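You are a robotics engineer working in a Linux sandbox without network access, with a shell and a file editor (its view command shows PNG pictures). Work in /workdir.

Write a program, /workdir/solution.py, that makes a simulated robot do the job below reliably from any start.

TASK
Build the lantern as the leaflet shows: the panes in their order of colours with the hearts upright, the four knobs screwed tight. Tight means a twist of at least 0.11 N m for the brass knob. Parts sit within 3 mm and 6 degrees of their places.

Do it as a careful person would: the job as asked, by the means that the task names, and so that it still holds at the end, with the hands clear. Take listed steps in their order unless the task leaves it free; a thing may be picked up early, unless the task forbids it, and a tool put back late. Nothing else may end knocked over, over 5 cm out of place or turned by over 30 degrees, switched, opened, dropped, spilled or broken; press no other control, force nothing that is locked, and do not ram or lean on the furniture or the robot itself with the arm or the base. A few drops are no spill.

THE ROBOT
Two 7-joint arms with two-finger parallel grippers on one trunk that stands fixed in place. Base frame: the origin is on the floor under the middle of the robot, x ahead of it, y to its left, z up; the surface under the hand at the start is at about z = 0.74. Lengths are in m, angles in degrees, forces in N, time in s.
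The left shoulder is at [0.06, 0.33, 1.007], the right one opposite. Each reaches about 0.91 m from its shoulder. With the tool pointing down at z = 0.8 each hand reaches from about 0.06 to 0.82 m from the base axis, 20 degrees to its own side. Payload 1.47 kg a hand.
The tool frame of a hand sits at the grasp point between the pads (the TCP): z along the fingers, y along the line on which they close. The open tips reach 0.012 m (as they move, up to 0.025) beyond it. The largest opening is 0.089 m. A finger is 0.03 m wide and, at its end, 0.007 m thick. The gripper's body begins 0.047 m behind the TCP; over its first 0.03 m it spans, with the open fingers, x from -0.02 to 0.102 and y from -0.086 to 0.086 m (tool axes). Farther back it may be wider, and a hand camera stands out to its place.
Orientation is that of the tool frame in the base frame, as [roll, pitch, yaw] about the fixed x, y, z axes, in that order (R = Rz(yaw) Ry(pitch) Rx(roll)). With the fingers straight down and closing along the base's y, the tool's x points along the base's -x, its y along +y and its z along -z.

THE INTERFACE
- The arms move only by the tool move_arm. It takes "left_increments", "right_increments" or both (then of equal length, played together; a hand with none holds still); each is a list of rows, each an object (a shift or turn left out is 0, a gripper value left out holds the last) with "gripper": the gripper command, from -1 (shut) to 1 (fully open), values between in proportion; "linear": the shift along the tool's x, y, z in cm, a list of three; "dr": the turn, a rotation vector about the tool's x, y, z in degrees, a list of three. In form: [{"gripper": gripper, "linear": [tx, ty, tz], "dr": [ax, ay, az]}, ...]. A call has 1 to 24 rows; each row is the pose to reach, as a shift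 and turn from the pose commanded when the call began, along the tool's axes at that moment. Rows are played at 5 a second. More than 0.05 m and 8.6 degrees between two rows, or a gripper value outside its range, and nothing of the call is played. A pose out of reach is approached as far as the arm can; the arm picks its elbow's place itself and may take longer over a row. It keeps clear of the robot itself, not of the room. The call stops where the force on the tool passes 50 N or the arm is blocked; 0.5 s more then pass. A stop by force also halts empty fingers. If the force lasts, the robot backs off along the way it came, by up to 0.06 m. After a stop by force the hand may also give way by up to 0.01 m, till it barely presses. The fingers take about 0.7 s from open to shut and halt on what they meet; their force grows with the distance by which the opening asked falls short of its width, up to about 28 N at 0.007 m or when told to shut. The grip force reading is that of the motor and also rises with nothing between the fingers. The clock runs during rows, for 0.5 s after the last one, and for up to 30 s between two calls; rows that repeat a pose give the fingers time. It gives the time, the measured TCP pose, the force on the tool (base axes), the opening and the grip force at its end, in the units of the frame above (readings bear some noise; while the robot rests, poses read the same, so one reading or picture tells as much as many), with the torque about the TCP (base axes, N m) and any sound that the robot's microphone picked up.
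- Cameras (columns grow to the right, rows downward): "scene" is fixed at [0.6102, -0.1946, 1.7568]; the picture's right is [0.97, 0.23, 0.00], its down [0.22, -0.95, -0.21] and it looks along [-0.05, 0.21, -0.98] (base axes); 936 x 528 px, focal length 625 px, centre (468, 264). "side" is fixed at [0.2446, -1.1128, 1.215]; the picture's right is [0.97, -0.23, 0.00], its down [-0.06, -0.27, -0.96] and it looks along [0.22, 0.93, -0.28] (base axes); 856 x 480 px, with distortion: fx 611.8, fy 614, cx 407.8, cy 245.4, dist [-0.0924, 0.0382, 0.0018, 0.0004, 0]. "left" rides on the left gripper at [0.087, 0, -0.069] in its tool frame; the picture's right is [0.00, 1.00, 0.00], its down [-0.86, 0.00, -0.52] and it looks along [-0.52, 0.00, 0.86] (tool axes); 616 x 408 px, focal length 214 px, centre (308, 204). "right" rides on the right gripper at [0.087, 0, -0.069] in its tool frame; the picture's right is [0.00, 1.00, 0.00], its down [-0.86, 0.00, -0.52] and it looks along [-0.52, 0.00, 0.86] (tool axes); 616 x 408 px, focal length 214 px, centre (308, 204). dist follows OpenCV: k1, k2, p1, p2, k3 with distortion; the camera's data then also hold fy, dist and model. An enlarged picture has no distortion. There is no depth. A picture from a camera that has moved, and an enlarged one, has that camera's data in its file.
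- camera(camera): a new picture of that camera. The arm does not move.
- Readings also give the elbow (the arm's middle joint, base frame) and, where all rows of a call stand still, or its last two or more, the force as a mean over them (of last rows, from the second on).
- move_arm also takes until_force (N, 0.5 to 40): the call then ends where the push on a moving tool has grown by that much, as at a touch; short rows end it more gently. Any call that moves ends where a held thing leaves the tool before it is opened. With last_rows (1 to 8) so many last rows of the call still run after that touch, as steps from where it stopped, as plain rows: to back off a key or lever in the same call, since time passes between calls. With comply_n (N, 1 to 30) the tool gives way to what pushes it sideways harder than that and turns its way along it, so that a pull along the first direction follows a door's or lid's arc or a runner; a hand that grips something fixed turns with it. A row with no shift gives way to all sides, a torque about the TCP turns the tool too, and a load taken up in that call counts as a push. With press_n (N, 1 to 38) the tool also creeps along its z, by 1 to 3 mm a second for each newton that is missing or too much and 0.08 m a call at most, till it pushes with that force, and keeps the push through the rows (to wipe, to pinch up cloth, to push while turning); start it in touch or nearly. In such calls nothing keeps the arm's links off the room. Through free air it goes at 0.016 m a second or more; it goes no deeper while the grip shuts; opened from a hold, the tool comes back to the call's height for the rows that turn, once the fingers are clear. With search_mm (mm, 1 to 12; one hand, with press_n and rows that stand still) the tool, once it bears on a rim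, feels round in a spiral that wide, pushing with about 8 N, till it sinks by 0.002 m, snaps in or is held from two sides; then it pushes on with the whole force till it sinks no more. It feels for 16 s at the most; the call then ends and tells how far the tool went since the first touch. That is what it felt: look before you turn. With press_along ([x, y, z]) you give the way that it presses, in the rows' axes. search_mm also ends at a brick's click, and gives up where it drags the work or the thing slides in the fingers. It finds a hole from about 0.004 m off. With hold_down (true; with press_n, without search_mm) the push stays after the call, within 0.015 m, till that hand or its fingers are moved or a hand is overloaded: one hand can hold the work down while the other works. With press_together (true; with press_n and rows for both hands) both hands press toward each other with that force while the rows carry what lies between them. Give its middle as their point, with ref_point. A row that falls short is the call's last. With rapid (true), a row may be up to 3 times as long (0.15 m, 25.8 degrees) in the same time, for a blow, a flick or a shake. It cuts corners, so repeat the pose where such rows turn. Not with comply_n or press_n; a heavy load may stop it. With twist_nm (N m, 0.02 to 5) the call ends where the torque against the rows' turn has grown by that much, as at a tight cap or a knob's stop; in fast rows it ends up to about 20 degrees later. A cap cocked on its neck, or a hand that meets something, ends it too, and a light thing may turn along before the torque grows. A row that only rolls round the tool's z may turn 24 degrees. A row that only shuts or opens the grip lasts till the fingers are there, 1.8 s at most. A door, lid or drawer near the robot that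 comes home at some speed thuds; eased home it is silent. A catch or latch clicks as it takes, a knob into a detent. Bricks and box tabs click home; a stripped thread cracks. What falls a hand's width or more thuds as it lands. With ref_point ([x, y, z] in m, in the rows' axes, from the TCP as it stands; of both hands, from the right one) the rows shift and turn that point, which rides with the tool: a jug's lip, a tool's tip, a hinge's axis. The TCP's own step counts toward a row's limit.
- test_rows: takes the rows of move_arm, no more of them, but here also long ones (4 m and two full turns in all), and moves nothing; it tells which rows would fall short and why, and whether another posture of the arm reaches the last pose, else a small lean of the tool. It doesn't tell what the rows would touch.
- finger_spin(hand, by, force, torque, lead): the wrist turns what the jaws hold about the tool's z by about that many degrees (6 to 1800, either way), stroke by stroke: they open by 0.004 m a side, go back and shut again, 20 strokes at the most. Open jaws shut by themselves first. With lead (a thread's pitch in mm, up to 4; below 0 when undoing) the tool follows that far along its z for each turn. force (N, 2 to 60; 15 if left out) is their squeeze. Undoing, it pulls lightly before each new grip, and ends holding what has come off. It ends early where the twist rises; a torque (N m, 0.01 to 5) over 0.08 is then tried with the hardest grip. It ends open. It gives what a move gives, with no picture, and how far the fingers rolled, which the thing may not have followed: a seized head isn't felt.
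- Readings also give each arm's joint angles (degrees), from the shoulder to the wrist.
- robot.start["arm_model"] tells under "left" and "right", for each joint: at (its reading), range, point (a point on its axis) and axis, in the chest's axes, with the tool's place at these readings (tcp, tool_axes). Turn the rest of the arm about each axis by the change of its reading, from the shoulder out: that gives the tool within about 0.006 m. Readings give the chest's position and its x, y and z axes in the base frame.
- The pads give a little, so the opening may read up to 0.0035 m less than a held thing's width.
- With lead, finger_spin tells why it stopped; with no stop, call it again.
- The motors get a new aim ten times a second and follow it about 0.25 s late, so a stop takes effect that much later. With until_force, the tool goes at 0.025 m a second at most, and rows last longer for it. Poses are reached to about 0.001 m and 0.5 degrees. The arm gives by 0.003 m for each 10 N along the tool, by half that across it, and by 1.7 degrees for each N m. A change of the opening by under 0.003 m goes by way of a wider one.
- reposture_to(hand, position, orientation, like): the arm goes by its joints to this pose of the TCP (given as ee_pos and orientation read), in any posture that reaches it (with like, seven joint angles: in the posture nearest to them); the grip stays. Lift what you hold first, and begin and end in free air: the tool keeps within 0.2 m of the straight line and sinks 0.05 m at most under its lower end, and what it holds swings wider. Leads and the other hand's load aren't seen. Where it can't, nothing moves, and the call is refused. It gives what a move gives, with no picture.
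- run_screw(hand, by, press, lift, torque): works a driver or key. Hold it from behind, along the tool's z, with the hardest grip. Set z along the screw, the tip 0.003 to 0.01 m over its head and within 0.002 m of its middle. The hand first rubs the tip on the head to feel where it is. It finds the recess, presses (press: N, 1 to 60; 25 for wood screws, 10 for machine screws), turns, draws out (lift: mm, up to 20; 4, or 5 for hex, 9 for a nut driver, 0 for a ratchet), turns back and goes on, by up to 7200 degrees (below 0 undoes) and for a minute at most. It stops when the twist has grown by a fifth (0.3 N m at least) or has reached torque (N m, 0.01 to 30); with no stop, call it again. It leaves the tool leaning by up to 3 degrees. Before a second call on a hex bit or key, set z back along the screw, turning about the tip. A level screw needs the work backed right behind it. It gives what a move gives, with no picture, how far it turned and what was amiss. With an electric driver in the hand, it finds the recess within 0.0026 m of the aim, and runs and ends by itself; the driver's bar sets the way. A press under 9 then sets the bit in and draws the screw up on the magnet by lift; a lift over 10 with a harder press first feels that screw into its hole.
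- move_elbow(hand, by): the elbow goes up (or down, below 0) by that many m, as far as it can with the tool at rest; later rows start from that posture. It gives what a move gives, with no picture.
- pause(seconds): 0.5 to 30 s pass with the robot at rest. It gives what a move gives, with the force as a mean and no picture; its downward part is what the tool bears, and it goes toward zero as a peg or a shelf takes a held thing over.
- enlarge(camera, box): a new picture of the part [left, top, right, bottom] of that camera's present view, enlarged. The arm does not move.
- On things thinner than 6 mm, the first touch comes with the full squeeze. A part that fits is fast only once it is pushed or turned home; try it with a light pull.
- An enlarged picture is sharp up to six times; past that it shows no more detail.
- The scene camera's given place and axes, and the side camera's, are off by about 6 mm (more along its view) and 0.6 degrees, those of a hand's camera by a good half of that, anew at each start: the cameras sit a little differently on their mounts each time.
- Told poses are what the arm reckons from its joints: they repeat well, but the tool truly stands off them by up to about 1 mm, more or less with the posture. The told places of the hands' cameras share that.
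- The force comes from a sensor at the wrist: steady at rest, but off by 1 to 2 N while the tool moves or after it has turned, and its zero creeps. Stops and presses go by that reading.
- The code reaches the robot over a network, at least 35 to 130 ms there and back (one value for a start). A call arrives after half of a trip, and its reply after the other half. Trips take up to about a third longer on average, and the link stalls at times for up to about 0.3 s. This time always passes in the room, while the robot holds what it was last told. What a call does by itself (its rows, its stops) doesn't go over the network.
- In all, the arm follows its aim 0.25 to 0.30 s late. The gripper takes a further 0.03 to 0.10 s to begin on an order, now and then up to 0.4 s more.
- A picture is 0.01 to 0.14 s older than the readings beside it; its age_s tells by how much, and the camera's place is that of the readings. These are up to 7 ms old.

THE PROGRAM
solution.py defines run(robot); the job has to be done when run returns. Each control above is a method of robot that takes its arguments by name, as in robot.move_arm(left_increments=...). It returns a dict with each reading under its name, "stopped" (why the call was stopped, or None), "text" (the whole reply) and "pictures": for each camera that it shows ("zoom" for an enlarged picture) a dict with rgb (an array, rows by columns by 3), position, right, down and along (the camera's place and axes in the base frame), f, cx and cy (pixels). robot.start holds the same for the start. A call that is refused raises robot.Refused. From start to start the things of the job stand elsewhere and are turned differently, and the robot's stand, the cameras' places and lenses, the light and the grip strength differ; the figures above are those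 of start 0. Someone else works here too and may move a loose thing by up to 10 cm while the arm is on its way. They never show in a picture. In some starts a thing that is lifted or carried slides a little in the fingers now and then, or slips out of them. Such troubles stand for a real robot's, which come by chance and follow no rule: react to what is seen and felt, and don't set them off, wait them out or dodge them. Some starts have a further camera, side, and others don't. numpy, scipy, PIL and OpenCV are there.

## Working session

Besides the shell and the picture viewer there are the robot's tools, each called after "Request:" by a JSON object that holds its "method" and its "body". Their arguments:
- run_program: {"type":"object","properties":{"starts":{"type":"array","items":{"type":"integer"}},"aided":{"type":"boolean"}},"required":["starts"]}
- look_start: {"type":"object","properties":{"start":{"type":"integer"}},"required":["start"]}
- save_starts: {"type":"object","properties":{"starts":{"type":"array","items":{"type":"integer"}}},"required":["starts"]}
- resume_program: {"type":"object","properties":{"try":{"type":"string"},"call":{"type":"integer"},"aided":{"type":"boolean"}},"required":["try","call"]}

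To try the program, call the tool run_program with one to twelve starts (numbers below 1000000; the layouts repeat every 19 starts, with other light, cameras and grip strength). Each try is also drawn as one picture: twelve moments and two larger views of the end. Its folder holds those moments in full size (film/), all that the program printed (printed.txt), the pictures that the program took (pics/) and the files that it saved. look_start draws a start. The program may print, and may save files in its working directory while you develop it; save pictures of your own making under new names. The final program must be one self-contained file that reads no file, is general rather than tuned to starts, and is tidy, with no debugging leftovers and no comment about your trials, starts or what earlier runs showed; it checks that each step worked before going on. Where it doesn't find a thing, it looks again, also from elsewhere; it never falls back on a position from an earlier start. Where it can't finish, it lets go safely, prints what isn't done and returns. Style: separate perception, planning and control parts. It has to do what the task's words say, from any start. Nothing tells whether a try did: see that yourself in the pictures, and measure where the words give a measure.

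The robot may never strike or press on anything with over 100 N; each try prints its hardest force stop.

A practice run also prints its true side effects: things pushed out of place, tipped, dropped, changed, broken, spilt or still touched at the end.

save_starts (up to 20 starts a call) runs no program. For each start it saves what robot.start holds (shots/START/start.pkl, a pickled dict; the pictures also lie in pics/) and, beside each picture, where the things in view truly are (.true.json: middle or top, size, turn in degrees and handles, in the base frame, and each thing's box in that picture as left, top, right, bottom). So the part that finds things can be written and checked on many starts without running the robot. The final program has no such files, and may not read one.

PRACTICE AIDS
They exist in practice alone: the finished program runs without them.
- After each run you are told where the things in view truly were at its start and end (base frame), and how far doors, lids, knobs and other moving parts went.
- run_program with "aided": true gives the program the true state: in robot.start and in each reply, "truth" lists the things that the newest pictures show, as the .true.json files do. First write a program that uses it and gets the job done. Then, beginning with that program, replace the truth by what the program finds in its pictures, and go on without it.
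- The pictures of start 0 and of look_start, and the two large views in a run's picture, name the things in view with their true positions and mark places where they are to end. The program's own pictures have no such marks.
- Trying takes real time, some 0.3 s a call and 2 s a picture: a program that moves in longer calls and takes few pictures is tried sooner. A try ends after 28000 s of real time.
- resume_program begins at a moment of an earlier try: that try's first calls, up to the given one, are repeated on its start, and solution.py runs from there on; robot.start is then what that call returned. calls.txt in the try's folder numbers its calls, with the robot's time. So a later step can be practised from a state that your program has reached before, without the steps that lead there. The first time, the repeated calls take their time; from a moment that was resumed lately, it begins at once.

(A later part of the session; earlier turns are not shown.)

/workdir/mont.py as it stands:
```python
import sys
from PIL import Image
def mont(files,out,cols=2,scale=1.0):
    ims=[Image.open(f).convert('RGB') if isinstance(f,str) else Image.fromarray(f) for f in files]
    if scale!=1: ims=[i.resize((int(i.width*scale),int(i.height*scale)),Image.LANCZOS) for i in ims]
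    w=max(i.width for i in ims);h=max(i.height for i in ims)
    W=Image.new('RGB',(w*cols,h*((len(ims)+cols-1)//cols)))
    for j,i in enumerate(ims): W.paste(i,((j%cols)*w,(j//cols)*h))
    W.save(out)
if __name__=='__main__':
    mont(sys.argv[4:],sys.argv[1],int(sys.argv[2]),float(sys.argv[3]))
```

```bash
cd /workdir && ls && cat build.sh && cat src/00_head.py src/10_models.py
```

```text
build.sh
dev
mont.py
pics
runs
shots
solution.py
src
start0
v
#!/bin/bash
cd /workdir
python3 - "$@" <<'P'
import sys,glob
parts=[open(f).read().strip('\n') for f in sorted(glob.glob('src/*.py'))+sys.argv[1:]]
open('solution.py','w').write('\n\n\n'.join(parts)+'\n')
P
python3 -m py_compile solution.py; rm -rf __pycache__
"""Build the lantern as its leaflet shows.

The steps: posts on the rods, tea light into the ring, the panes (blue, green, yellow, red), the roof frame, the
four knobs. The file has these parts: geometry, models of the parts, perception, planning, control and the job.
Lengths are in metres and angles in degrees; a pose is a 4 x 4 matrix in the robot's base frame.
"""
import itertools
import math

import cv2
import numpy as np
from scipy.spatial.transform import Rotation

MM = 0.001
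TABLE_Z = 0.74
SIDES = ("left", "right")


class Trouble(Exception):
    """A step has not worked."""


# ======================================================================================================================
# Geometry
# ======================================================================================================================

def wrap(angle, period=360.0):
    return (angle + period / 2) % period - period / 2


def unit(vectors):
    return vectors / np.maximum(np.linalg.norm(vectors, axis=-1, keepdims=True), 1e-12)


def rigid(shift=(0, 0, 0), turn=(0, 0, 0)):
    """The pose with that position and that rotation vector."""
    pose = np.eye(4)
    pose[:3, :3] = cv2.Rodrigues(np.radians(np.asarray(turn, float)))[0]
    pose[:3, 3] = shift
    return pose


def upright(x, y, z, yaw=0.0):
    return rigid((x, y, z), (0, 0, yaw))


def tool_down(position, yaw):
    """A tool pose with the fingers straight down and the camera's side toward yaw."""
    return upright(*position, yaw) @ np.diag([1.0, -1.0, -1.0, 1.0])


def inverse(pose):
    return np.linalg.inv(pose)


def apply(pose, points):
    return np.asarray(points, float) @ pose[:3, :3].T + pose[:3, 3]


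def moved(pose, shift=(0, 0, 0), turn=(0, 0, 0), about=None):
    """The pose turned about a point (its own origin if none is given) and shifted, along the outer frame's axes."""
    about = pose[:3, 3] if about is None else np.asarray(about, float)
    return rigid(about + shift, turn) @ rigid(-about) @ pose


def raised(pose, by):
    return moved(pose, (0, 0, by))


def at_height(pose, z):
    return raised(pose, z - pose[2, 3])


def turn_of(pose):
    return Rotation.from_matrix(pose[:3, :3]).as_rotvec(degrees=True)


def bearing(vector):
    return math.degrees(math.atan2(vector[1], vector[0]))


def toward(yaw):
    return np.array([math.cos(math.radians(yaw)), math.sin(math.radians(yaw)), 0.0])


def lean_of(pose):
    """The level rotation vector by which the pose's z axis is off the vertical (upward or downward)."""
    axis = pose[:3, 2] * (1 if pose[2, 2] >= 0 else -1)
    hinge = np.array([-axis[1], axis[0], 0.0])
    return unit(hinge) * math.degrees(math.atan2(np.linalg.norm(hinge), axis[2]))


def tilt_of(pose):
    return math.degrees(math.acos(np.clip(pose[2, 2], -1, 1)))


def yaw_of(pose):
    return bearing(moved(pose, turn=-lean_of(pose))[:3, 0])


def apart(first, second):
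    """The level distance between two poses."""
    return float(np.linalg.norm(first[:2, 3] - second[:2, 3]))
# ======================================================================================================================
# Models of the parts and of the gripper
# ======================================================================================================================

BASE_HALF, BASE_FLOOR, RING_RADIUS, RING_TOP = 61 * MM, 18 * MM, 24 * MM, 23.5 * MM
ROD_OFFSET, ROD_TOP = 45 * MM, 133 * MM
POST_WIDTH, POST_HEIGHT = 20 * MM, 100 * MM
PANE_WIDTH, PANE_THICKNESS, PANE_HEIGHT = 77 * MM, 5 * MM, 99 * MM
ROOF_WINDOW, ROOF_THICKNESS = 30 * MM, 8 * MM
KNOB_WIDTH, KNOB_HEIGHT = 22 * MM, 26 * MM
LIGHT_WIDTH = 38 * MM


def rectangle(half_x, half_y):
    return [(half_x, half_y), (-half_x, half_y), (-half_x, -half_y), (half_x, -half_y)]


def circle(centre, radius, corners):
    angles = np.arange(corners) * 2 * math.pi / corners
    return np.asarray(centre) + radius * np.column_stack([np.cos(angles), np.sin(angles)])


def box_corners(low, high):
    return np.array(list(itertools.product(*zip(low, high))), float)


class Shape:
    """What a thing looks like, in its own frame with z up from its foot. The builders take millimetres.

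    edges: straight edges and chords of rims; rounds: convex turned pieces, whose outline depends on the view;
    blocks: boxes that make up its square pieces; core: points inside it that show its colour, the tint.
    """

    def __init__(self, name, tint, symmetry, foot=0.0):
        self.name, self.tint, self.symmetry, self.foot = name, tint, symmetry, foot * MM
        self.edges, self.rounds, self.blocks, self.core = [], [], [], np.zeros((0, 3))

    def rim(self, corners, *heights):
        for z in heights:
            points = [np.array([x, y, z]) * MM for x, y in corners]
            self.edges += zip(points, points[1:] + points[:1])
        return self

    def prism(self, corners, low, high):
        self.edges += [(np.array([x, y, low]) * MM, np.array([x, y, high]) * MM) for x, y in corners]
        return self.rim(corners, low, high)

    def block(self, low, high):
        self.blocks.append((np.array(low) * MM, np.array(high) * MM))
        return self

    def frame(self, outer, inner, low, high):
        for near, far in ((-outer, -inner), (inner, outer)):
            self.block((near, -outer, low), (far, outer, high)).block((-outer, near, low), (outer, far, high))
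        return self

    def turned(self, profile, centre=(0, 0), tinted=True):
        rings = [np.column_stack([circle(centre, radius, 48), np.full(48, z)]) for radius, z in profile]
        self.rounds.append((np.vstack(rings) * MM, tinted))
        return self

    def filled(self, places, heights):
        self.core = np.vstack([self.core, np.array([(x, y, z) for x, y in places for z in heights]) * MM])
        return self

    @property
    def bulk(self):
        """Boxes that hold all of it."""
        return self.blocks + [(points.min(0), points.max(0)) for points, _ in self.rounds]

    @property
    def corners(self):
        lows, highs = zip(*self.bulk)
        return box_corners(np.min(lows, 0), np.max(highs, 0))


def base_shape():
    shape = Shape("base", "wood", 90).prism(rectangle(61, 61), 3, 21).rim(rectangle(56, 56), 21)
    shape.block((-61, -61, 2), (61, 61, 18)).frame(61, 56, 2, 21)
    shape.rim(circle((0, 0), 24, 48), 23.5).rim(circle((0, 0), 20, 48), 23.5)
    for rod in rectangle(45, 45):
        shape.turned([(2.25, 18), (2.25, 125), (2.4, 131.8), (1.6, 133)], rod, tinted=False)
    return shape.filled([*circle((0, 0), 8, 12), *circle((0, 0), 36, 12), *circle((0, 0), 53, 12)], [18])


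def post_shape():
    """The grooves face +x and +y."""
    section = [(10, 10), (3, 10), (3, 6), (-3, 6), (-3, 10), (-10, 10), (-10, -10), (10, -10), (10, -3), (6, -3),
               (6, 3), (10, 3)]
    shape = Shape("post", "wood", 360, foot=12).prism(section, 0, 100).rim(circle((0, 0), 3, 16), 0, 100)
    for low, high in (((-10, -10), (6, 6)), ((-10, -10), (10, -3)), ((-10, -10), (-3, 10)), ((3, 3), (10, 10))):
        shape.block((*low, 0), (*high, 100))
    return shape.filled(rectangle(6.5, 6.5), range(20, 101, 20))


def pane_shape(colour):
    shape = Shape(f"{colour} pane", colour, 180, foot=10).prism(rectangle(38.5, 2.5), 0, 99)
    return shape.block((-38.5, -2.5, 0), (38.5, 2.5, 99)).filled([(x, 0) for x in range(-33, 34, 6)], [85, 92, 98])


def roof_shape():
    shape = Shape("roof frame", "wood", 90, foot=20).frame(61, 30, 0, 8)
    shape.prism(rectangle(61, 61), 0, 8).prism(rectangle(30, 30), 0, 8)
    for hole in rectangle(45, 45):
        shape.rim(circle(hole, 3.25, 12), 8)
    return shape.filled([*circle((0, 0), 50, 12), *rectangle(55, 55), *rectangle(36, 36)], [8])


def knob_shape():
    shape = Shape("knob", "brass", 0).turned([(9, 0), (9, 9)]).turned([(9, 9), (11, 11), (11, 20), (8, 24.3), (4, 26)])
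    return shape.filled(circle((0, 0), 7, 8), [12, 20])


def light_shape():
    shape = Shape("tea light", "white", 0).turned([(19, 0), (19, 18), (18, 19.5)])
    shape.turned([(3, 20), (4.5, 26), (1, 38)], tinted=False)
    return shape.filled(circle((0, 0), 14, 16), [19])


BASE, POST, ROOF, KNOB, LIGHT = base_shape(), post_shape(), roof_shape(), knob_shape(), light_shape()
PANES = {colour: pane_shape(colour) for colour in ("blue", "green", "yellow", "red")}
STAND = Shape("post stand", None, 90).block((-50, -50, 0), (50, 50, 12)).block((-33, -33, 12), (33, 33, 34))
RACK = Shape("pane rack", None, 180).block((-30, -85, 0), (30, 85, 28))
REST = Shape("roof rest", None, 90).block((-50, -50, 0), (50, 50, 20))


def tip_reach(opening):
    """How far the fingertips stand beyond the TCP: the fingers swing on links 55 mm long."""
    return math.sqrt(0.055 ** 2 - (opening / 2 - 0.009) ** 2) - 0.030


def gripper_shape(opening):
    """The gripper in the tool frame: fingers, their links, the body and the box on its back."""
    shape = Shape("gripper", None, 360)
    tip, inner = tip_reach(opening) / MM, opening / 2 / MM
    for half_x, near, far, low, high in ((15, inner, inner + 7, tip - 11, tip), (16, inner, inner + 15, tip - 40, tip - 10),
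                                         (16, inner, inner + 22, tip - 55, tip - 36), (9, inner, inner + 52, -85, tip - 46)):
        shape.block((-half_x, near, low), (half_x, far, high)).block((-half_x, -far, low), (half_x, -near, high))
    shape.block((-28, -53, -80), (28, 53, -46)).block((-34, -53, -115), (34, 53, -80))
    return shape.block((-39, -53, -200), (39, 53, -115)).block((-62, -18, -128), (-30, 18, -84))


HAND_CAMERA = Shape("hand camera", None, 360).block((70, -17, -110), (115, 17, -66)).block((30, -8, -135), (75, 8, -95))


class Thing:
    """A shape at a pose, with how well the pictures bear that out (0 to 1)."""

    def __init__(self, shape, pose, support=0.0):
        self.shape, self.pose, self.support = shape, pose, support

    @property
    def corners(self):
        return apply(self.pose, self.shape.corners)

    @property
    def middle(self):
        return self.corners.mean(0)

    def carried(self, motion):
        return Thing(self.shape, motion @ self.pose, self.support)
```

```bash
cd /workdir && cat src/20_perception.py
```

```text
# ======================================================================================================================
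# Perception: fitting the models' edges to pictures
# ======================================================================================================================

DIRECTIONS = 8


def ramp(values, zero, one):
    return np.clip((values - zero) / (one - zero), 0, 1)


# How much a pixel looks like each material, from its log ratios red/green and green/blue (both zero for the table)
# and its brightness (about one for the table).
TINTS = {
    "wood": lambda rg, gb, lit: ramp(rg, 0.1, 0.21) * ramp(rg - gb, 0.5, 0.3) * ramp(gb, 0.7, 0.5) * ramp(lit, 0.7, 0.45),
    "brass": lambda rg, gb, lit: ramp(gb, 0.4, 0.7) * ramp(rg, 0.05, 0.16),
    "yellow": lambda rg, gb, lit: ramp(gb - rg, 0.2, 0.4) * ramp(rg, -0.08, -0.01) * ramp(rg, 0.36, 0.24),
    "red": lambda rg, gb, lit: ramp(rg - gb, 0.2, 0.4) * ramp(rg, 0.1, 0.25),
    "green": lambda rg, gb, lit: ramp(rg, -0.04, -0.15) * ramp(gb - 0.4 * rg, -0.06, 0.03),
    "blue": lambda rg, gb, lit: ramp(rg, -0.03, -0.12) * ramp(gb, -0.15, -0.3),
    "white": lambda rg, gb, lit: ramp(gb, 0.0, -0.04) * ramp(gb, -0.25, -0.17) * ramp(abs(rg), 0.15, 0.09) * ramp(lit, 0.4, 0.6),
    "table": lambda rg, gb, lit: ramp(abs(gb - 0.03), 0.15, 0.1) * ramp(abs(rg), 0.11, 0.07) * ramp(lit, 0.25, 0.4),
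}


class View:
    """A picture with its camera's pose. mount corrects the told pose; screens are things that block the view."""

    def __init__(self, picture, mount=np.zeros(6), white=None, screens=()):
        self.rgb = picture["rgb"]
        self.size = np.array(self.rgb.shape[1::-1])
        self.focal, self.centre = picture["f"], np.array([picture["cx"], picture["cy"]]) - 0.5
        self.told = rigid(picture["position"])
        axes = np.column_stack([picture["right"], picture["down"], picture["along"]])
        self.told[:3, :3] = Rotation.from_matrix(axes).as_matrix()
        self.picture, self.screens, self.cache = picture, list(screens), {}
        self.pose = self.told @ rigid(mount[:3], mount[3:])
        self.white = self.table_colour() if white is None else white

    def remounted(self, mount):
        view = View(self.picture, mount, self.white, self.screens)
        view.cache = self.cache
        return view

    @property
    def eye(self):
        return self.pose[:3, 3]

    def project(self, points):
        local = (points - self.eye) @ self.pose[:3, :3]
        return local[..., :2] / np.maximum(local[..., 2:], 0.01) * self.focal + self.centre

    def pixel_size(self, point):
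        return max((point - self.eye) @ self.pose[:3, 2], 0.01) / self.focal

    def shows(self, pixels, border=3):
        return ((pixels >= border) & (pixels < self.size - 1 - border)).all(-1)

    def read(self, image, pixels):
        index = np.clip(np.rint(pixels).astype(np.int32), 0, self.size - 1)
        return image[index[..., 1], index[..., 0]]

    def table_colour(self):
        """The cast of the bright pixels on the table in front of the robot."""
        pixels = self.project(level_grid((0.56, 0.05), (0.12, 0.3), 5 * MM, TABLE_Z))
        colours = self.read(cv2.blur(self.rgb, (3, 3)), pixels[self.shows(pixels)]).astype(float) + 1
        if len(colours) < 50:
            return np.ones(3)
        colours = colours[colours.sum(1) > 0.7 * np.percentile(colours.sum(1), 80)]
        unclipped = colours[colours.max(1) < 250]
        colours = unclipped if len(unclipped) > 50 else colours
        return np.median(colours / colours[:, 1:2], axis=0)

    def cached(self, key, make):
        if key not in self.cache:
            self.cache[key] = make()
        return self.cache[key]

    def tint(self, name):
        def ratios():
            colour = cv2.GaussianBlur(self.rgb.astype(np.float32), (0, 0), 1.0) / self.white.astype(np.float32) + 8
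            red, green, blue = cv2.split(colour)
            return np.log(red / green), np.log(green / blue), green / np.float32(np.percentile(green[::4, ::4], 90))
        return self.cached(name, lambda: TINTS[name](*self.cached("ratios", ratios)).astype(np.float32))

    @property
    def soft(self):
        return self.cached("soft", lambda: cv2.GaussianBlur(np.sqrt(self.rgb.astype(np.float32) + 5), (0, 0), 0.8))

    @property
    def edges(self):
        """Thinned edge strength (0 to 1), the edge normals' angle, and the least slope that counts as an edge."""
        def make():
            across, down = (cv2.Sobel(self.soft, -1, *order, scale=1 / 8) for order in ((1, 0), (0, 1)))
            even, odd = (across ** 2 - down ** 2).sum(2), 2 * (across * down).sum(2)
            slope, angle = np.sqrt(np.hypot(even, odd)), np.arctan2(odd, even) / 2
            floor = max(0.1, 2.5 * float(np.median(slope[::3, ::3])))
            rows, columns = np.indices(slope.shape, dtype=np.float32)
            ahead, behind = (cv2.remap(slope, columns + way * np.cos(angle), rows + way * np.sin(angle),
                                       cv2.INTER_LINEAR) for way in (1, -1))
            return ramp(slope, 0.7 * floor, 2.5 * floor) * (slope >= ahead) * (slope >= behind), angle, floor
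        return self.cached("edges", make)

    def edge_layers(self, slack):
        """For each direction, how strong an edge of that direction lies within about slack pixels."""
        def make():
            strength, angle, _ = self.edges
            layers = []
            for index in range(DIRECTIONS):
                off = np.abs(wrap(angle - np.float32(index * math.pi / DIRECTIONS), math.pi))
                layers.append(spread((255 * strength * ramp(off, 0.42, 0.26)).astype(np.uint8), slack))
            return np.dstack(layers)
        return self.cached(("layers", slack), make)


def spread(image, slack):
    wide = cv2.dilate(image, cv2.getStructuringElement(cv2.MORPH_ELLIPSE, (2 * slack + 1,) * 2))
    return cv2.GaussianBlur(wide, (0, 0), 0.5 * slack)


def level_grid(centre, half, step, z=0.0):
    xs, ys = (np.arange(-math.ceil(extent / step), math.ceil(extent / step) + 1) * step for extent in half)
    return np.stack(np.meshgrid(centre[0] + xs, centre[1] + ys, [z], indexing="ij"), -1).reshape(-1, 3)


def behind_boxes(points, eye, boxes, margin):
    """Which points the boxes, grown by the margin, hide from the eye."""
    rays = eye - points
    rays[np.abs(rays) < 1e-9] = 1e-9
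    hidden = np.zeros(len(points), bool)
    for low, high in boxes:
        first, second = (low - margin - points) / rays, (high + margin - points) / rays
        enter, leave = np.minimum(first, second).max(1), np.maximum(first, second).min(1)
        hidden |= (leave > np.maximum(enter, 0)) & (enter < 1)
    return hidden


def hidden_by(view, points, things):
    hidden = np.zeros(len(points), bool)
    for thing in things:
        into = inverse(thing.pose)
        hidden |= behind_boxes(apply(into, points), apply(into, view.eye), thing.shape.bulk, 0.4 * MM)
    return hidden


class Outline:
    """Points along those edges of a thing that a view shows, in the thing's frame, with their normals in the picture."""

    def __init__(self, view, thing, others=(), spacing=4.0):
        shape, eye = thing.shape, apply(inverse(thing.pose), view.eye)
        project = lambda points: view.project(apply(thing.pose, points))
        pieces = [(np.array(shape.edges).reshape(-1, 2, 3), True, math.inf)]
        hulls = []
        for points, tinted in shape.rounds:
            pixels = project(points).astype(np.float32)
            order = cv2.convexHull(pixels, returnPoints=False)[:, 0]
            distance = np.linalg.norm(points.mean(0) - eye)
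            pieces.append((np.stack([points[order], points[np.roll(order, -1)]], 1), tinted, distance))
            hulls.append((pixels[order], distance))
        ends = np.vstack([piece[0] for piece in pieces])
        tinted, distance = (np.concatenate([np.full(len(piece[0]), piece[k]) for piece in pieces]) for k in (1, 2))

        drawn = project(ends[:, 1]) - project(ends[:, 0])
        lengths = np.linalg.norm(drawn, axis=1) / spacing
        counts = np.clip(np.rint(lengths), 1, 80).astype(int)
        edge = np.repeat(np.arange(len(ends)), counts)
        share = (np.arange(len(edge)) - (np.cumsum(counts) - counts)[edge] + 0.5) / counts[edge]
        points = ends[edge, 0] + share[:, None] * (ends[edge, 1] - ends[edge, 0])
        weights, pixels = np.minimum(lengths / counts, 1.5)[edge], project(points)

        seen = ~behind_boxes(points, eye, shape.blocks, -0.05 * MM)
        for hull, hull_distance in hulls:
            sides, offsets = np.roll(hull, -1, 0) - hull, pixels[:, None] - hull
            inside = (sides[:, 0] * offsets[..., 1] - sides[:, 1] * offsets[..., 0] > 0).all(1)
            seen &= ~(inside & (distance[edge] > hull_distance))
        whole = weights[seen].sum()
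        seen &= view.shows(pixels)
        blockers = [other for other in [*others, *view.screens] if other is not thing]
        seen[seen] = ~hidden_by(view, apply(thing.pose, points[seen]), blockers)

        self.points, self.pixels, self.weights, self.tinted = points[seen], pixels[seen], weights[seen], tinted[edge][seen]
        self.normals = unit(drawn[edge][seen])[:, ::-1] * (1, -1)
        self.share_seen = self.weights.sum() / max(whole, 1e-9)


def trace(view, outline, tint, reach):
    """Look across each outline point for an edge: its offset in pixels and how far it is to be trusted (0 to 1)."""
    if not len(outline.points):
        return np.zeros(0), np.zeros(0)
    steps = np.arange(-math.ceil(reach) - 3, math.ceil(reach) + 3.1, 0.5)
    lines = outline.pixels[:, None] + outline.normals[:, None] * steps[:, None]
    along = outline.normals[:, None, ::-1] * (1, -1)

    def sample(image):
        return sum(cv2.remap(image, (lines + shift * along).astype(np.float32), None, cv2.INTER_CUBIC,
                             borderMode=cv2.BORDER_REPLICATE) for shift in (-1.5, 0, 1.5)) / 3

    colour, own = sample(view.soft), sample(view.tint(tint))
    slope = np.linalg.norm(np.roll(colour, -1, 1) - np.roll(colour, 1, 1), axis=2)
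    before, after = np.roll(slope, 1, 1), np.roll(slope, -1, 1)
    inner, outer = np.roll(own, 5, 1), np.roll(own, -5, 1)
    gate = ramp(np.maximum(inner, outer), -0.2, 0.6) * (0.7 + 0.3 * np.minimum(np.abs(inner - outer), 1))
    gate[~outline.tinted] = 0.8
    floor = view.edges[2]
    trust = (slope >= before) * (slope > after) * ramp(slope, 0.6 * floor, 1.8 * floor) * gate
    trust *= (0.6 + 0.4 * slope / (slope + 0.7)) * (np.abs(steps) <= reach)
    best = (np.arange(len(lines)), (trust * np.exp(-(steps / reach) ** 2)).argmax(1))
    bend = np.minimum(before[best] - 2 * slope[best] + after[best], -1e-6)
    return steps[best[1]] + np.clip(0.25 * (before[best] - after[best]) / bend, -0.3, 0.3), trust[best]


def adjust(stage, spreads, others=(), reach=3 * MM):
    """Find the values for which the things lie on the edges in their views.

    stage(values) gives the views and the things; spreads are the values' likely sizes, zero for a fixed one.
    """
    spreads = np.asarray(spreads, float)
    free = np.flatnonzero(spreads)
    basis, state = np.diag(spreads)[free], np.zeros(len(free))
    for shrink in (1, 0.7, 0.45, 0.3, 0.15, 0):
        views, things = stage(state @ basis)
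        marks = []
        for (v, view), (t, thing) in itertools.product(enumerate(views), enumerate(things)):
            pixel = view.pixel_size(thing.middle)
            width = min(max(shrink * reach / pixel, 0.5 * MM / pixel, 2.0), 40)
            outline = Outline(view, thing, [*things, *others])
            offsets, trust = trace(view, outline, thing.shape.tint, width)
            noise = 3 * math.hypot(0.3, 0.1 * MM / pixel)
            marks.append((v, t, outline, offsets, trust ** 2 * outline.weights / noise ** 2, np.full(len(trust), width / 3)))

        def misses(at):
            views, things = stage(at @ basis)
            return np.concatenate([
                ((views[v].project(apply(things[t].pose, line.points)) - line.pixels) * line.normals).sum(1) - offsets
                for v, t, line, offsets, _, _ in marks])

        miss = misses(state)
        slopes = np.column_stack([(misses(state + 0.01 * axis) - miss) / 0.01 for axis in np.eye(len(free))])
        weights, scale = (np.concatenate([mark[k] for mark in marks]) for k in (4, 5))
        change = np.zeros(len(free))
        for softness in (3, 2, 1, 1, 1):
            weighted = slopes.T * weights / (1 + ((miss + slopes @ change) / (softness * scale)) ** 2) ** 2
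            change = -np.linalg.solve(weighted @ slopes + np.eye(len(free)), weighted @ miss + state)
        state = state + change
    return state @ basis


def support(view, thing, others=()):
    """How well the view bears the thing out, by its edges and its colour: 0 to 1."""
    outline = Outline(view, thing, others)
    core = apply(thing.pose, thing.shape.core)
    blockers = [other for other in [*others, *view.screens] if other is not thing]
    core = view.project(core[~hidden_by(view, core, blockers)])
    core = core[view.shows(core)]
    if outline.weights.sum() < 4:
        return 0.0
    _, trust = trace(view, outline, thing.shape.tint, max(1.5, 0.5 * MM / view.pixel_size(thing.middle)))
    colour = view.read(view.tint(thing.shape.tint), core).mean() if len(core) else 0.5
    edges = np.average(ramp(trust, 0.1, 0.55), weights=outline.weights)
    return float(edges * ramp(colour, 0.05, 0.5) * ramp(outline.share_seen, 0.05, 0.3))


def fit(views, things, spreads, others=(), frame=None, reach=3 * MM):
    """Move the things as one onto their edges. The spreads are shifts and turns along the frame's axes."""
    frame = upright(*things[0].pose[:3, 3]) if frame is None else frame
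    back = inverse(frame)

    def stage(values):
        motion = frame @ rigid(values[:3], values[3:]) @ back
        return views, [thing.carried(motion) for thing in things]

    fitted = stage(adjust(stage, spreads, others, reach))[1]
    for thing in fitted:
        thing.support = max(support(view, thing, [*fitted, *others]) for view in views)
    return fitted


def resting(shape, height=0.5 * MM, tilt=0.0):
    """Spreads for a thing that stands or lies on something level."""
    return 10 * MM, 10 * MM, height, tilt, tilt, 10 if shape.symmetry else 0


def standing(shape, yaws=None):
    """The poses over the origin in which the thing stands upright where it is kept."""
    if yaws is None:
        radius = np.linalg.norm(shape.corners[0, :2])
        yaws = np.arange(0, shape.symmetry or 1, 15 if radius < 0.02 else 5)
    return [upright(0, 0, TABLE_Z + shape.foot, yaw) for yaw in yaws]


def search(view, shape, stances, places, step, others=(), keep=4, spreads=None):
    """Try each stance at each place, a grid of that step. Returns the best few things, fitted, the best first."""
    tint, hits = view.tint(shape.tint), []
    core = shape.core[::max(1, len(shape.core) // 12)]
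    middle = np.mean([apply(stance, core).mean(0) for stance in stances], axis=0)
    places = places[view.shows(view.project(places + middle))]
    if not len(places):
        return []
    pixel = view.pixel_size(places.mean(0) + middle)
    slack = int(np.clip(round(0.8 * step / pixel), 1, 16))
    layers, gate = view.edge_layers(slack), spread(tint, slack + 2)
    cells = np.unique(np.floor(places / (0.12 * pixel * view.focal)), axis=0, return_inverse=True)[1].ravel()
    spacing = max(4.0, np.linalg.norm(np.ptp(shape.corners, axis=0)) / pixel / 25)
    for stance in stances:
        colour = view.read(tint, view.project(places[:, None] + apply(stance, core))).mean(1)
        for cell in np.unique(cells[colour > 0.3]):
            chosen = (cells == cell) & (colour > 0.3)
            outline = Outline(view, Thing(shape, moved(stance, places[chosen].mean(0))), others, spacing)
            if outline.share_seen < 0.2:
                continue
            pixels = view.project(places[chosen][:, None] + apply(stance, outline.points))
            index = np.clip(np.rint(pixels).astype(np.int32), 0, view.size - 1)
            angles = np.arctan2(outline.normals[:, 1], outline.normals[:, 0])
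            found = layers[index[..., 1], index[..., 0], np.rint(angles * DIRECTIONS / math.pi).astype(int) % DIRECTIONS]
            found = found * np.where(outline.tinted, 0.3 + 0.7 * gate[index[..., 1], index[..., 0]], 1)
            scores = found @ outline.weights / outline.weights.sum() * ramp(colour[chosen], 0, 0.7)
            hits += [(scores[k], moved(stance, places[chosen][k])) for k in np.argsort(-scores)[:4 * keep]]

    picked = []
    for _, pose in sorted(hits, key=lambda hit: -hit[0])[:1500]:
        if len(picked) < keep and not any(alike(shape, pose, other, 2.5 * step) for other in picked):
            picked.append(pose)
    spreads = resting(shape) if spreads is None else spreads
    things = [fit([view], [Thing(shape, pose)], spreads, others, reach=1.3 * step)[0] for pose in picked]
    return sorted(things, key=lambda thing: -thing.support)


def alike(shape, first, second, distance):
    if apart(first, second) > distance:
        return False
    change = first[:3, :3].T @ second[:3, :3]
    return change[2, 2] > 0.9 and (not shape.symmetry or abs(wrap(bearing(change[:, 0]), shape.symmetry)) < 25)


def distinct(things, least_support, gap):
    """The well supported things that keep that gap from better ones."""
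    kept = []
    for thing in things:
        if thing.support >= least_support and all(np.linalg.norm(thing.middle - k.middle) > gap for k in kept):
            kept.append(thing)
    return kept
```

```bash
cd /workdir && cat src/30_arm.py src/40_control.py && cat dev/common.py && cat dev/e4.py && ls dev runs
```

```text
# ======================================================================================================================
# Planning: what the arms can reach
# ======================================================================================================================

SHOULDERS = {"left": np.array([0.06, 0.33, 1.007]), "right": np.array([0.06, -0.33, 1.007])}
HANDEDNESS = {"left": 1, "right": -1}
UPPER_ARM, FOREARM, WRIST_OFFSET, WRIST_TO_TCP = 0.2977, 0.3512, 0.076, 0.2468
UPPER_ARM_KINK, FOREARM_KINK = 10.16, 12.75


def azimuth(side, position):
    return bearing(np.asarray(position)[:2] - SHOULDERS[side][:2])


def wrist_roll(side, pose):
    """The last joint's angle for a pose with the fingers about down: zero with the camera facing away."""
    return wrap(yaw_of(pose) - azimuth(side, pose[:3, 3]))


def reach_margin(side, pose):
    """How much farther the arm could stretch its wrist than this tool pose needs."""
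    to_flange = apply(pose, (0, 0, -WRIST_TO_TCP)) - SHOULDERS[side]
    along = to_flange @ pose[:3, 2]
    across = np.linalg.norm(to_flange - along * pose[:3, 2])
    return UPPER_ARM + FOREARM - math.hypot(along, across - WRIST_OFFSET)


def plain_posture(side, pose):
    """The joint angles that reach a pose with the fingers down and the elbow straight up."""
    offset = pose[:3, 3] - SHOULDERS[side]
    out, up = math.hypot(offset[0], offset[1]) - WRIST_OFFSET, offset[2] + WRIST_TO_TCP
    span = min(math.hypot(out, up), UPPER_ARM + FOREARM - MM)
    at_shoulder = math.acos((UPPER_ARM ** 2 + span ** 2 - FOREARM ** 2) / (2 * UPPER_ARM * span))
    at_elbow = math.acos((UPPER_ARM ** 2 + FOREARM ** 2 - span ** 2) / (2 * UPPER_ARM * FOREARM))
    shoulder = 90 - math.degrees(math.atan2(up, out) + at_shoulder) - UPPER_ARM_KINK
    elbow = 180 - math.degrees(at_elbow) + UPPER_ARM_KINK + FOREARM_KINK
    sign = HANDEDNESS[side]
    return [-sign * azimuth(side, pose[:3, 3]), shoulder, 0.0, elbow, 0.0, 180 - shoulder - elbow,
            sign * wrist_roll(side, pose)]


def parking_pose(side):
    """Beside the robot, out of the other hand's way and out of the scene camera's view of the table."""
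    sign = HANDEDNESS[side]
    return tool_down((0.32, sign * 0.50, 1.06), sign * 150)
# ======================================================================================================================
# Control
# ======================================================================================================================

WIDEST = 0.089
ROWS_PER_CALL = 24
ROW_TURN, ROW_ROLL = 8.0, 22.0
BRISK, STEADY, GENTLE = 0.045, 0.03, 0.01


class Link:
    """The robot's controls, with the newest readings kept."""

    def __init__(self, robot):
        self.robot = robot
        self.readings = robot.start
        if "left_ee_pos" not in self.readings:
            self.call("pause", seconds=0.5)

    def call(self, control, **arguments):
        try:
            reply = getattr(self.robot, control)(**arguments)
        except self.robot.Refused as refusal:
            raise Trouble(f"the robot refused {control}: {refusal}") from refusal
        if "left_ee_pos" in reply:
            self.readings = reply
        return reply


class Hand:
    """One arm with its gripper. Rows count from the commanded pose, so that pose is kept track of as `aim`."""

    def __init__(self, link, side):
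        self.link, self.side = link, side
        self.aim = self.pose

    def reading(self, name):
        return self.link.readings[f"{self.side}_{name}"]

    @property
    def pose(self):
        pose = rigid(self.reading("ee_pos"))
        pose[:3, :3] = Rotation.from_euler("xyz", self.reading("orientation"), degrees=True).as_matrix()
        return pose

    @property
    def opening(self):
        return self.reading("grip_width")

    @property
    def force(self):
        return np.array(self.reading("wrist_force"))

    @property
    def roll(self):
        return HANDEDNESS[self.side] * self.reading("joint angles")[6]

    def play(self, poses, opening=None, **options):
        """Play poses as rows. Returns why the robot stopped early, or None."""
        for first in range(0, len(poses), ROWS_PER_CALL):
            batch = poses[first:first + ROWS_PER_CALL]
            steps = [inverse(self.aim) @ pose for pose in batch]
            rows = [{"linear": (100 * step[:3, 3]).tolist(), "dr": turn_of(step).tolist()} for step in steps]
            if opening is not None:
                rows[0]["gripper"] = float(np.clip(2 * opening / WIDEST - 1, -1, 1))
            stopped = self.link.call("move_arm", **{f"{self.side}_increments": rows}, **options)["stopped"]
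            if stopped and "on the row's line" in stopped:
                self.aim = nearest_on_path([self.aim] + batch, self.pose)
            elif stopped or "press_n" in options or np.linalg.norm((self.pose - batch[-1])[:3, 3]) > 6 * MM:
                self.aim = self.pose
            else:
                self.aim = batch[-1]
            if stopped:
                return stopped
        return None

    def go(self, *stations, step=BRISK, rest=0, opening=None, **options):
        """Move in straight lines through the stations, rolling the way round that the wrist allows."""
        poses, start = [], self.aim
        facing = azimuth(self.side, start[:3, 3]) + self.roll
        yaw = facing + wrap(yaw_of(start) - facing)
        for station in stations:
            roll = wrap(yaw_of(station) - yaw)
            twist = yaw + roll - azimuth(self.side, station[:3, 3])
            if abs(twist) > 180 and (abs(roll) > 10 or apart(start, station) > 0.03):
                roll -= math.copysign(360, twist)
            poses += straight_path(start, station, roll, step)
            start, yaw = station, yaw + roll
        stopped = self.play(poses + [start] * rest, opening, **options)
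        if rest and not stopped and not options:
            self.aim = blend(self.aim, self.pose, 0.3)
        return stopped

    def grip(self, opening):
        self.play([self.aim], opening)
        return self.opening

    def swing_to(self, pose):
        """Go by the joints to a pose high over the table, ending with the elbow straight up."""
        angles = Rotation.from_matrix(pose[:3, :3]).as_euler("xyz", degrees=True)
        try:
            self.link.call("reposture_to", hand=self.side, position=pose[:3, 3].tolist(),
                           orientation=angles.tolist(), like=plain_posture(self.side, pose))
            self.aim = self.pose
        except Trouble:
            self.go(pose)


def blend(first, second, share):
    change = inverse(first) @ second
    return first @ rigid(share * change[:3, 3], share * turn_of(change))


def eased(count):
    """Shares of a way, for rows at most 1 / count long that start and end softly."""
    ramp = [0.35, 0.7] if count > 1.5 else []
    lengths = np.array(ramp + [1.0] * max(math.ceil(count - 2 * sum(ramp)), 0 if ramp else 1) + ramp[::-1])
    return np.cumsum(lengths) / lengths.sum()


def straight_path(start, end, roll, step):
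    """Poses for the rows from start to end, with that much roll about the vertical."""
    way, yaw, lean = end[:3, 3] - start[:3, 3], yaw_of(start), lean_of(start)
    leaning = lean_of(end) - lean
    only_rolls = np.linalg.norm(way) < 1e-6 and np.linalg.norm(leaning) < 1e-4
    turn_rows = (abs(roll) + np.linalg.norm(leaning)) / (ROW_ROLL if only_rolls else ROW_TURN)
    return [moved(tool_down(start[:3, 3] + share * way, yaw + share * roll), turn=lean + share * leaning)
            for share in eased(max(np.linalg.norm(way) / step, turn_rows))]


def nearest_on_path(poses, pose):
    """The pose on a chain of rows whose position is nearest to that of the given one."""
    options = []
    for start, end in zip(poses, poses[1:]):
        way = end[:3, 3] - start[:3, 3]
        share = np.clip((pose[:3, 3] - start[:3, 3]) @ way / max(way @ way, 1e-12), 0, 1)
        options.append(blend(start, end, share))
    return min(options, key=lambda option: np.linalg.norm((option - pose)[:3, 3]))
import sys,glob,pickle,time
sys.path.insert(0,'/workdir')
from mont import mont
for _f in sorted(glob.glob('/workdir/src/*.py')): exec(compile(open(_f).read(),_f,'exec'))
np.set_printoptions(precision=2,suppress=True,linewidth=200)
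SH={'lantern base':BASE,'grooved post':POST,'roof frame':ROOF,'brass knob':KNOB,'battery tea light':LIGHT,**{c+' pane':s for c,s in PANES.items()}}
def truth_things(tr): return [Thing(SH[t['name']],upright(*t['centre'][:2],t['foot_top_z'][0],t['yaw'])) for t in tr if t['name'] in SH]
def loadrun(d):
    o=pickle.load(open(d+'/out.pkl','rb'))
    for k,v in o.items():
        if k not in('truth','start'): v['rgb']=cv2.imread(f'{d}/{k}.png')[...,::-1].copy()
    return o
def mosaic(o):
    P=dict(o['scene']); P['rgb']=np.vstack([np.hstack([o[f't{i}{j}']['rgb'] for i in range(3)]) for j in range(3)]); P['f']*=3; P['cx']*=3; P['cy']*=3; return P
def draw(view,things,others=(),im=None):
    im=view.rgb.copy() if im is None else im
    for t in things:
        for u in Outline(view,t,[*things,*others]).pixels: cv2.circle(im,tuple(int(a) for a in np.round(u*16)),10,(0,255,255),-1,cv2.LINE_AA,4)
    return im
def err(t,T):
    c=[u for u in T if u.shape is t.shape]
    if not c: return None
    u=min(c,key=lambda u:apart(u.pose,t.pose)); return np.r_[(t.pose-u.pose)[:3,3]*1000,wrap(yaw_of(t.pose)-yaw_of(u.pose),t.shape.symmetry or 1e-9)].round(1)
import pickle, time
def run(robot):
    t0=time.time(); link=Link(robot); H={s:Hand(link,s) for s in SIDES}; truth=robot.start['truth']; out={'truth':truth,'start':{k:{a:b for a,b in v.items() if a!='rgb'} for k,v in robot.start['pictures'].items()}}
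    def pic(cam,name,box=None):
        r=link.call('camera',camera=cam) if box is None else link.call('enlarge',camera=cam,box=[int(b) for b in box])
        P=dict(r['pictures'][cam if box is None else 'zoom']); cv2.imwrite(name+'.png',P.pop('rgb')[...,::-1]); P['cam']=cam; P['box']=box
        if cam in H: P['tool']=H[cam].pose; P['opening']=H[cam].opening
        out[name]=P
        if name=='scene': out['truth']=r['truth']
    def zoom(s,name,at,rad):
        q=np.array([[0,1,0],[-.856,0,-.517],[-.517,0,.856]])@(apply(inverse(H[s].pose),at)-[.087,0,-.069]); u,v=308+214*q[0]/q[2],204+214*q[1]/q[2]; r=214*rad/q[2]
        pic(s,name,[max(0,u-r*1.51),max(0,v-r),min(616,u+r*1.51),min(408,v+r)])
    def th(n): return [t for t in out['truth'] if t['name']==n]
    def yw(s,t,per,off=0):
        return min([t['yaw']+off+per*k for k in range(4)],key=lambda y:abs(wrap(y-azimuth(s,t['centre']))-HANDEDNESS[s]*115))
    for s in SIDES: H[s].swing_to(parking_pose(s))
    pic('scene','scene')
    for i in range(3):
        for j in range(3): pic('scene',f't{i}{j}',[312*i,176*j,312*i+312,176*j+176])
    for s,n,per,off,rad,op in [('left','roof frame',90,0,.09,.06),('left','grooved post',90,0,.07,.04),('left','battery tea light',90,0,.05,.06),('left','lantern base',90,0,.1,.089),(None,)*6,('right','brass knob',90,0,.04,.04),('right','red pane',180,0,.08,.025),('right','yellow pane',180,0,.08,.025)]:
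        if s is None: H['left'].go(tool_down((.45,.4,1.0),yaw_of(H['left'].aim))); continue
        t=min(th(n),key=lambda t:t['centre'][0]); c=t['centre']; T=tool_down((min(c[0],.64),c[1],.925),yw(s,t,per,off))
        print(n,H[s].go(raised(T,.02),T,opening=op,rest=2),np.round((H[s].pose-T)[:3,3]*1000,1),H[s].reading('joint angles'),link.readings['time'])
        k=n.replace(' ','_'); zoom(s,k,c,rad)
        if n in('lantern base','red pane'): pic(s,s)
    pickle.dump(out,open('out.pkl','wb')); print(t0,time.time())
dev:
common.py
e1.py
e2.py
e3.py
e4.py
geo.py
geo2.py
geo3.py
lib0.py

runs:
002_start1
003_start0
004_start0
005_start0
006_start11
006_start13
006_start18
006_start24
006_start3
006_start31
006_start35
006_start8
```

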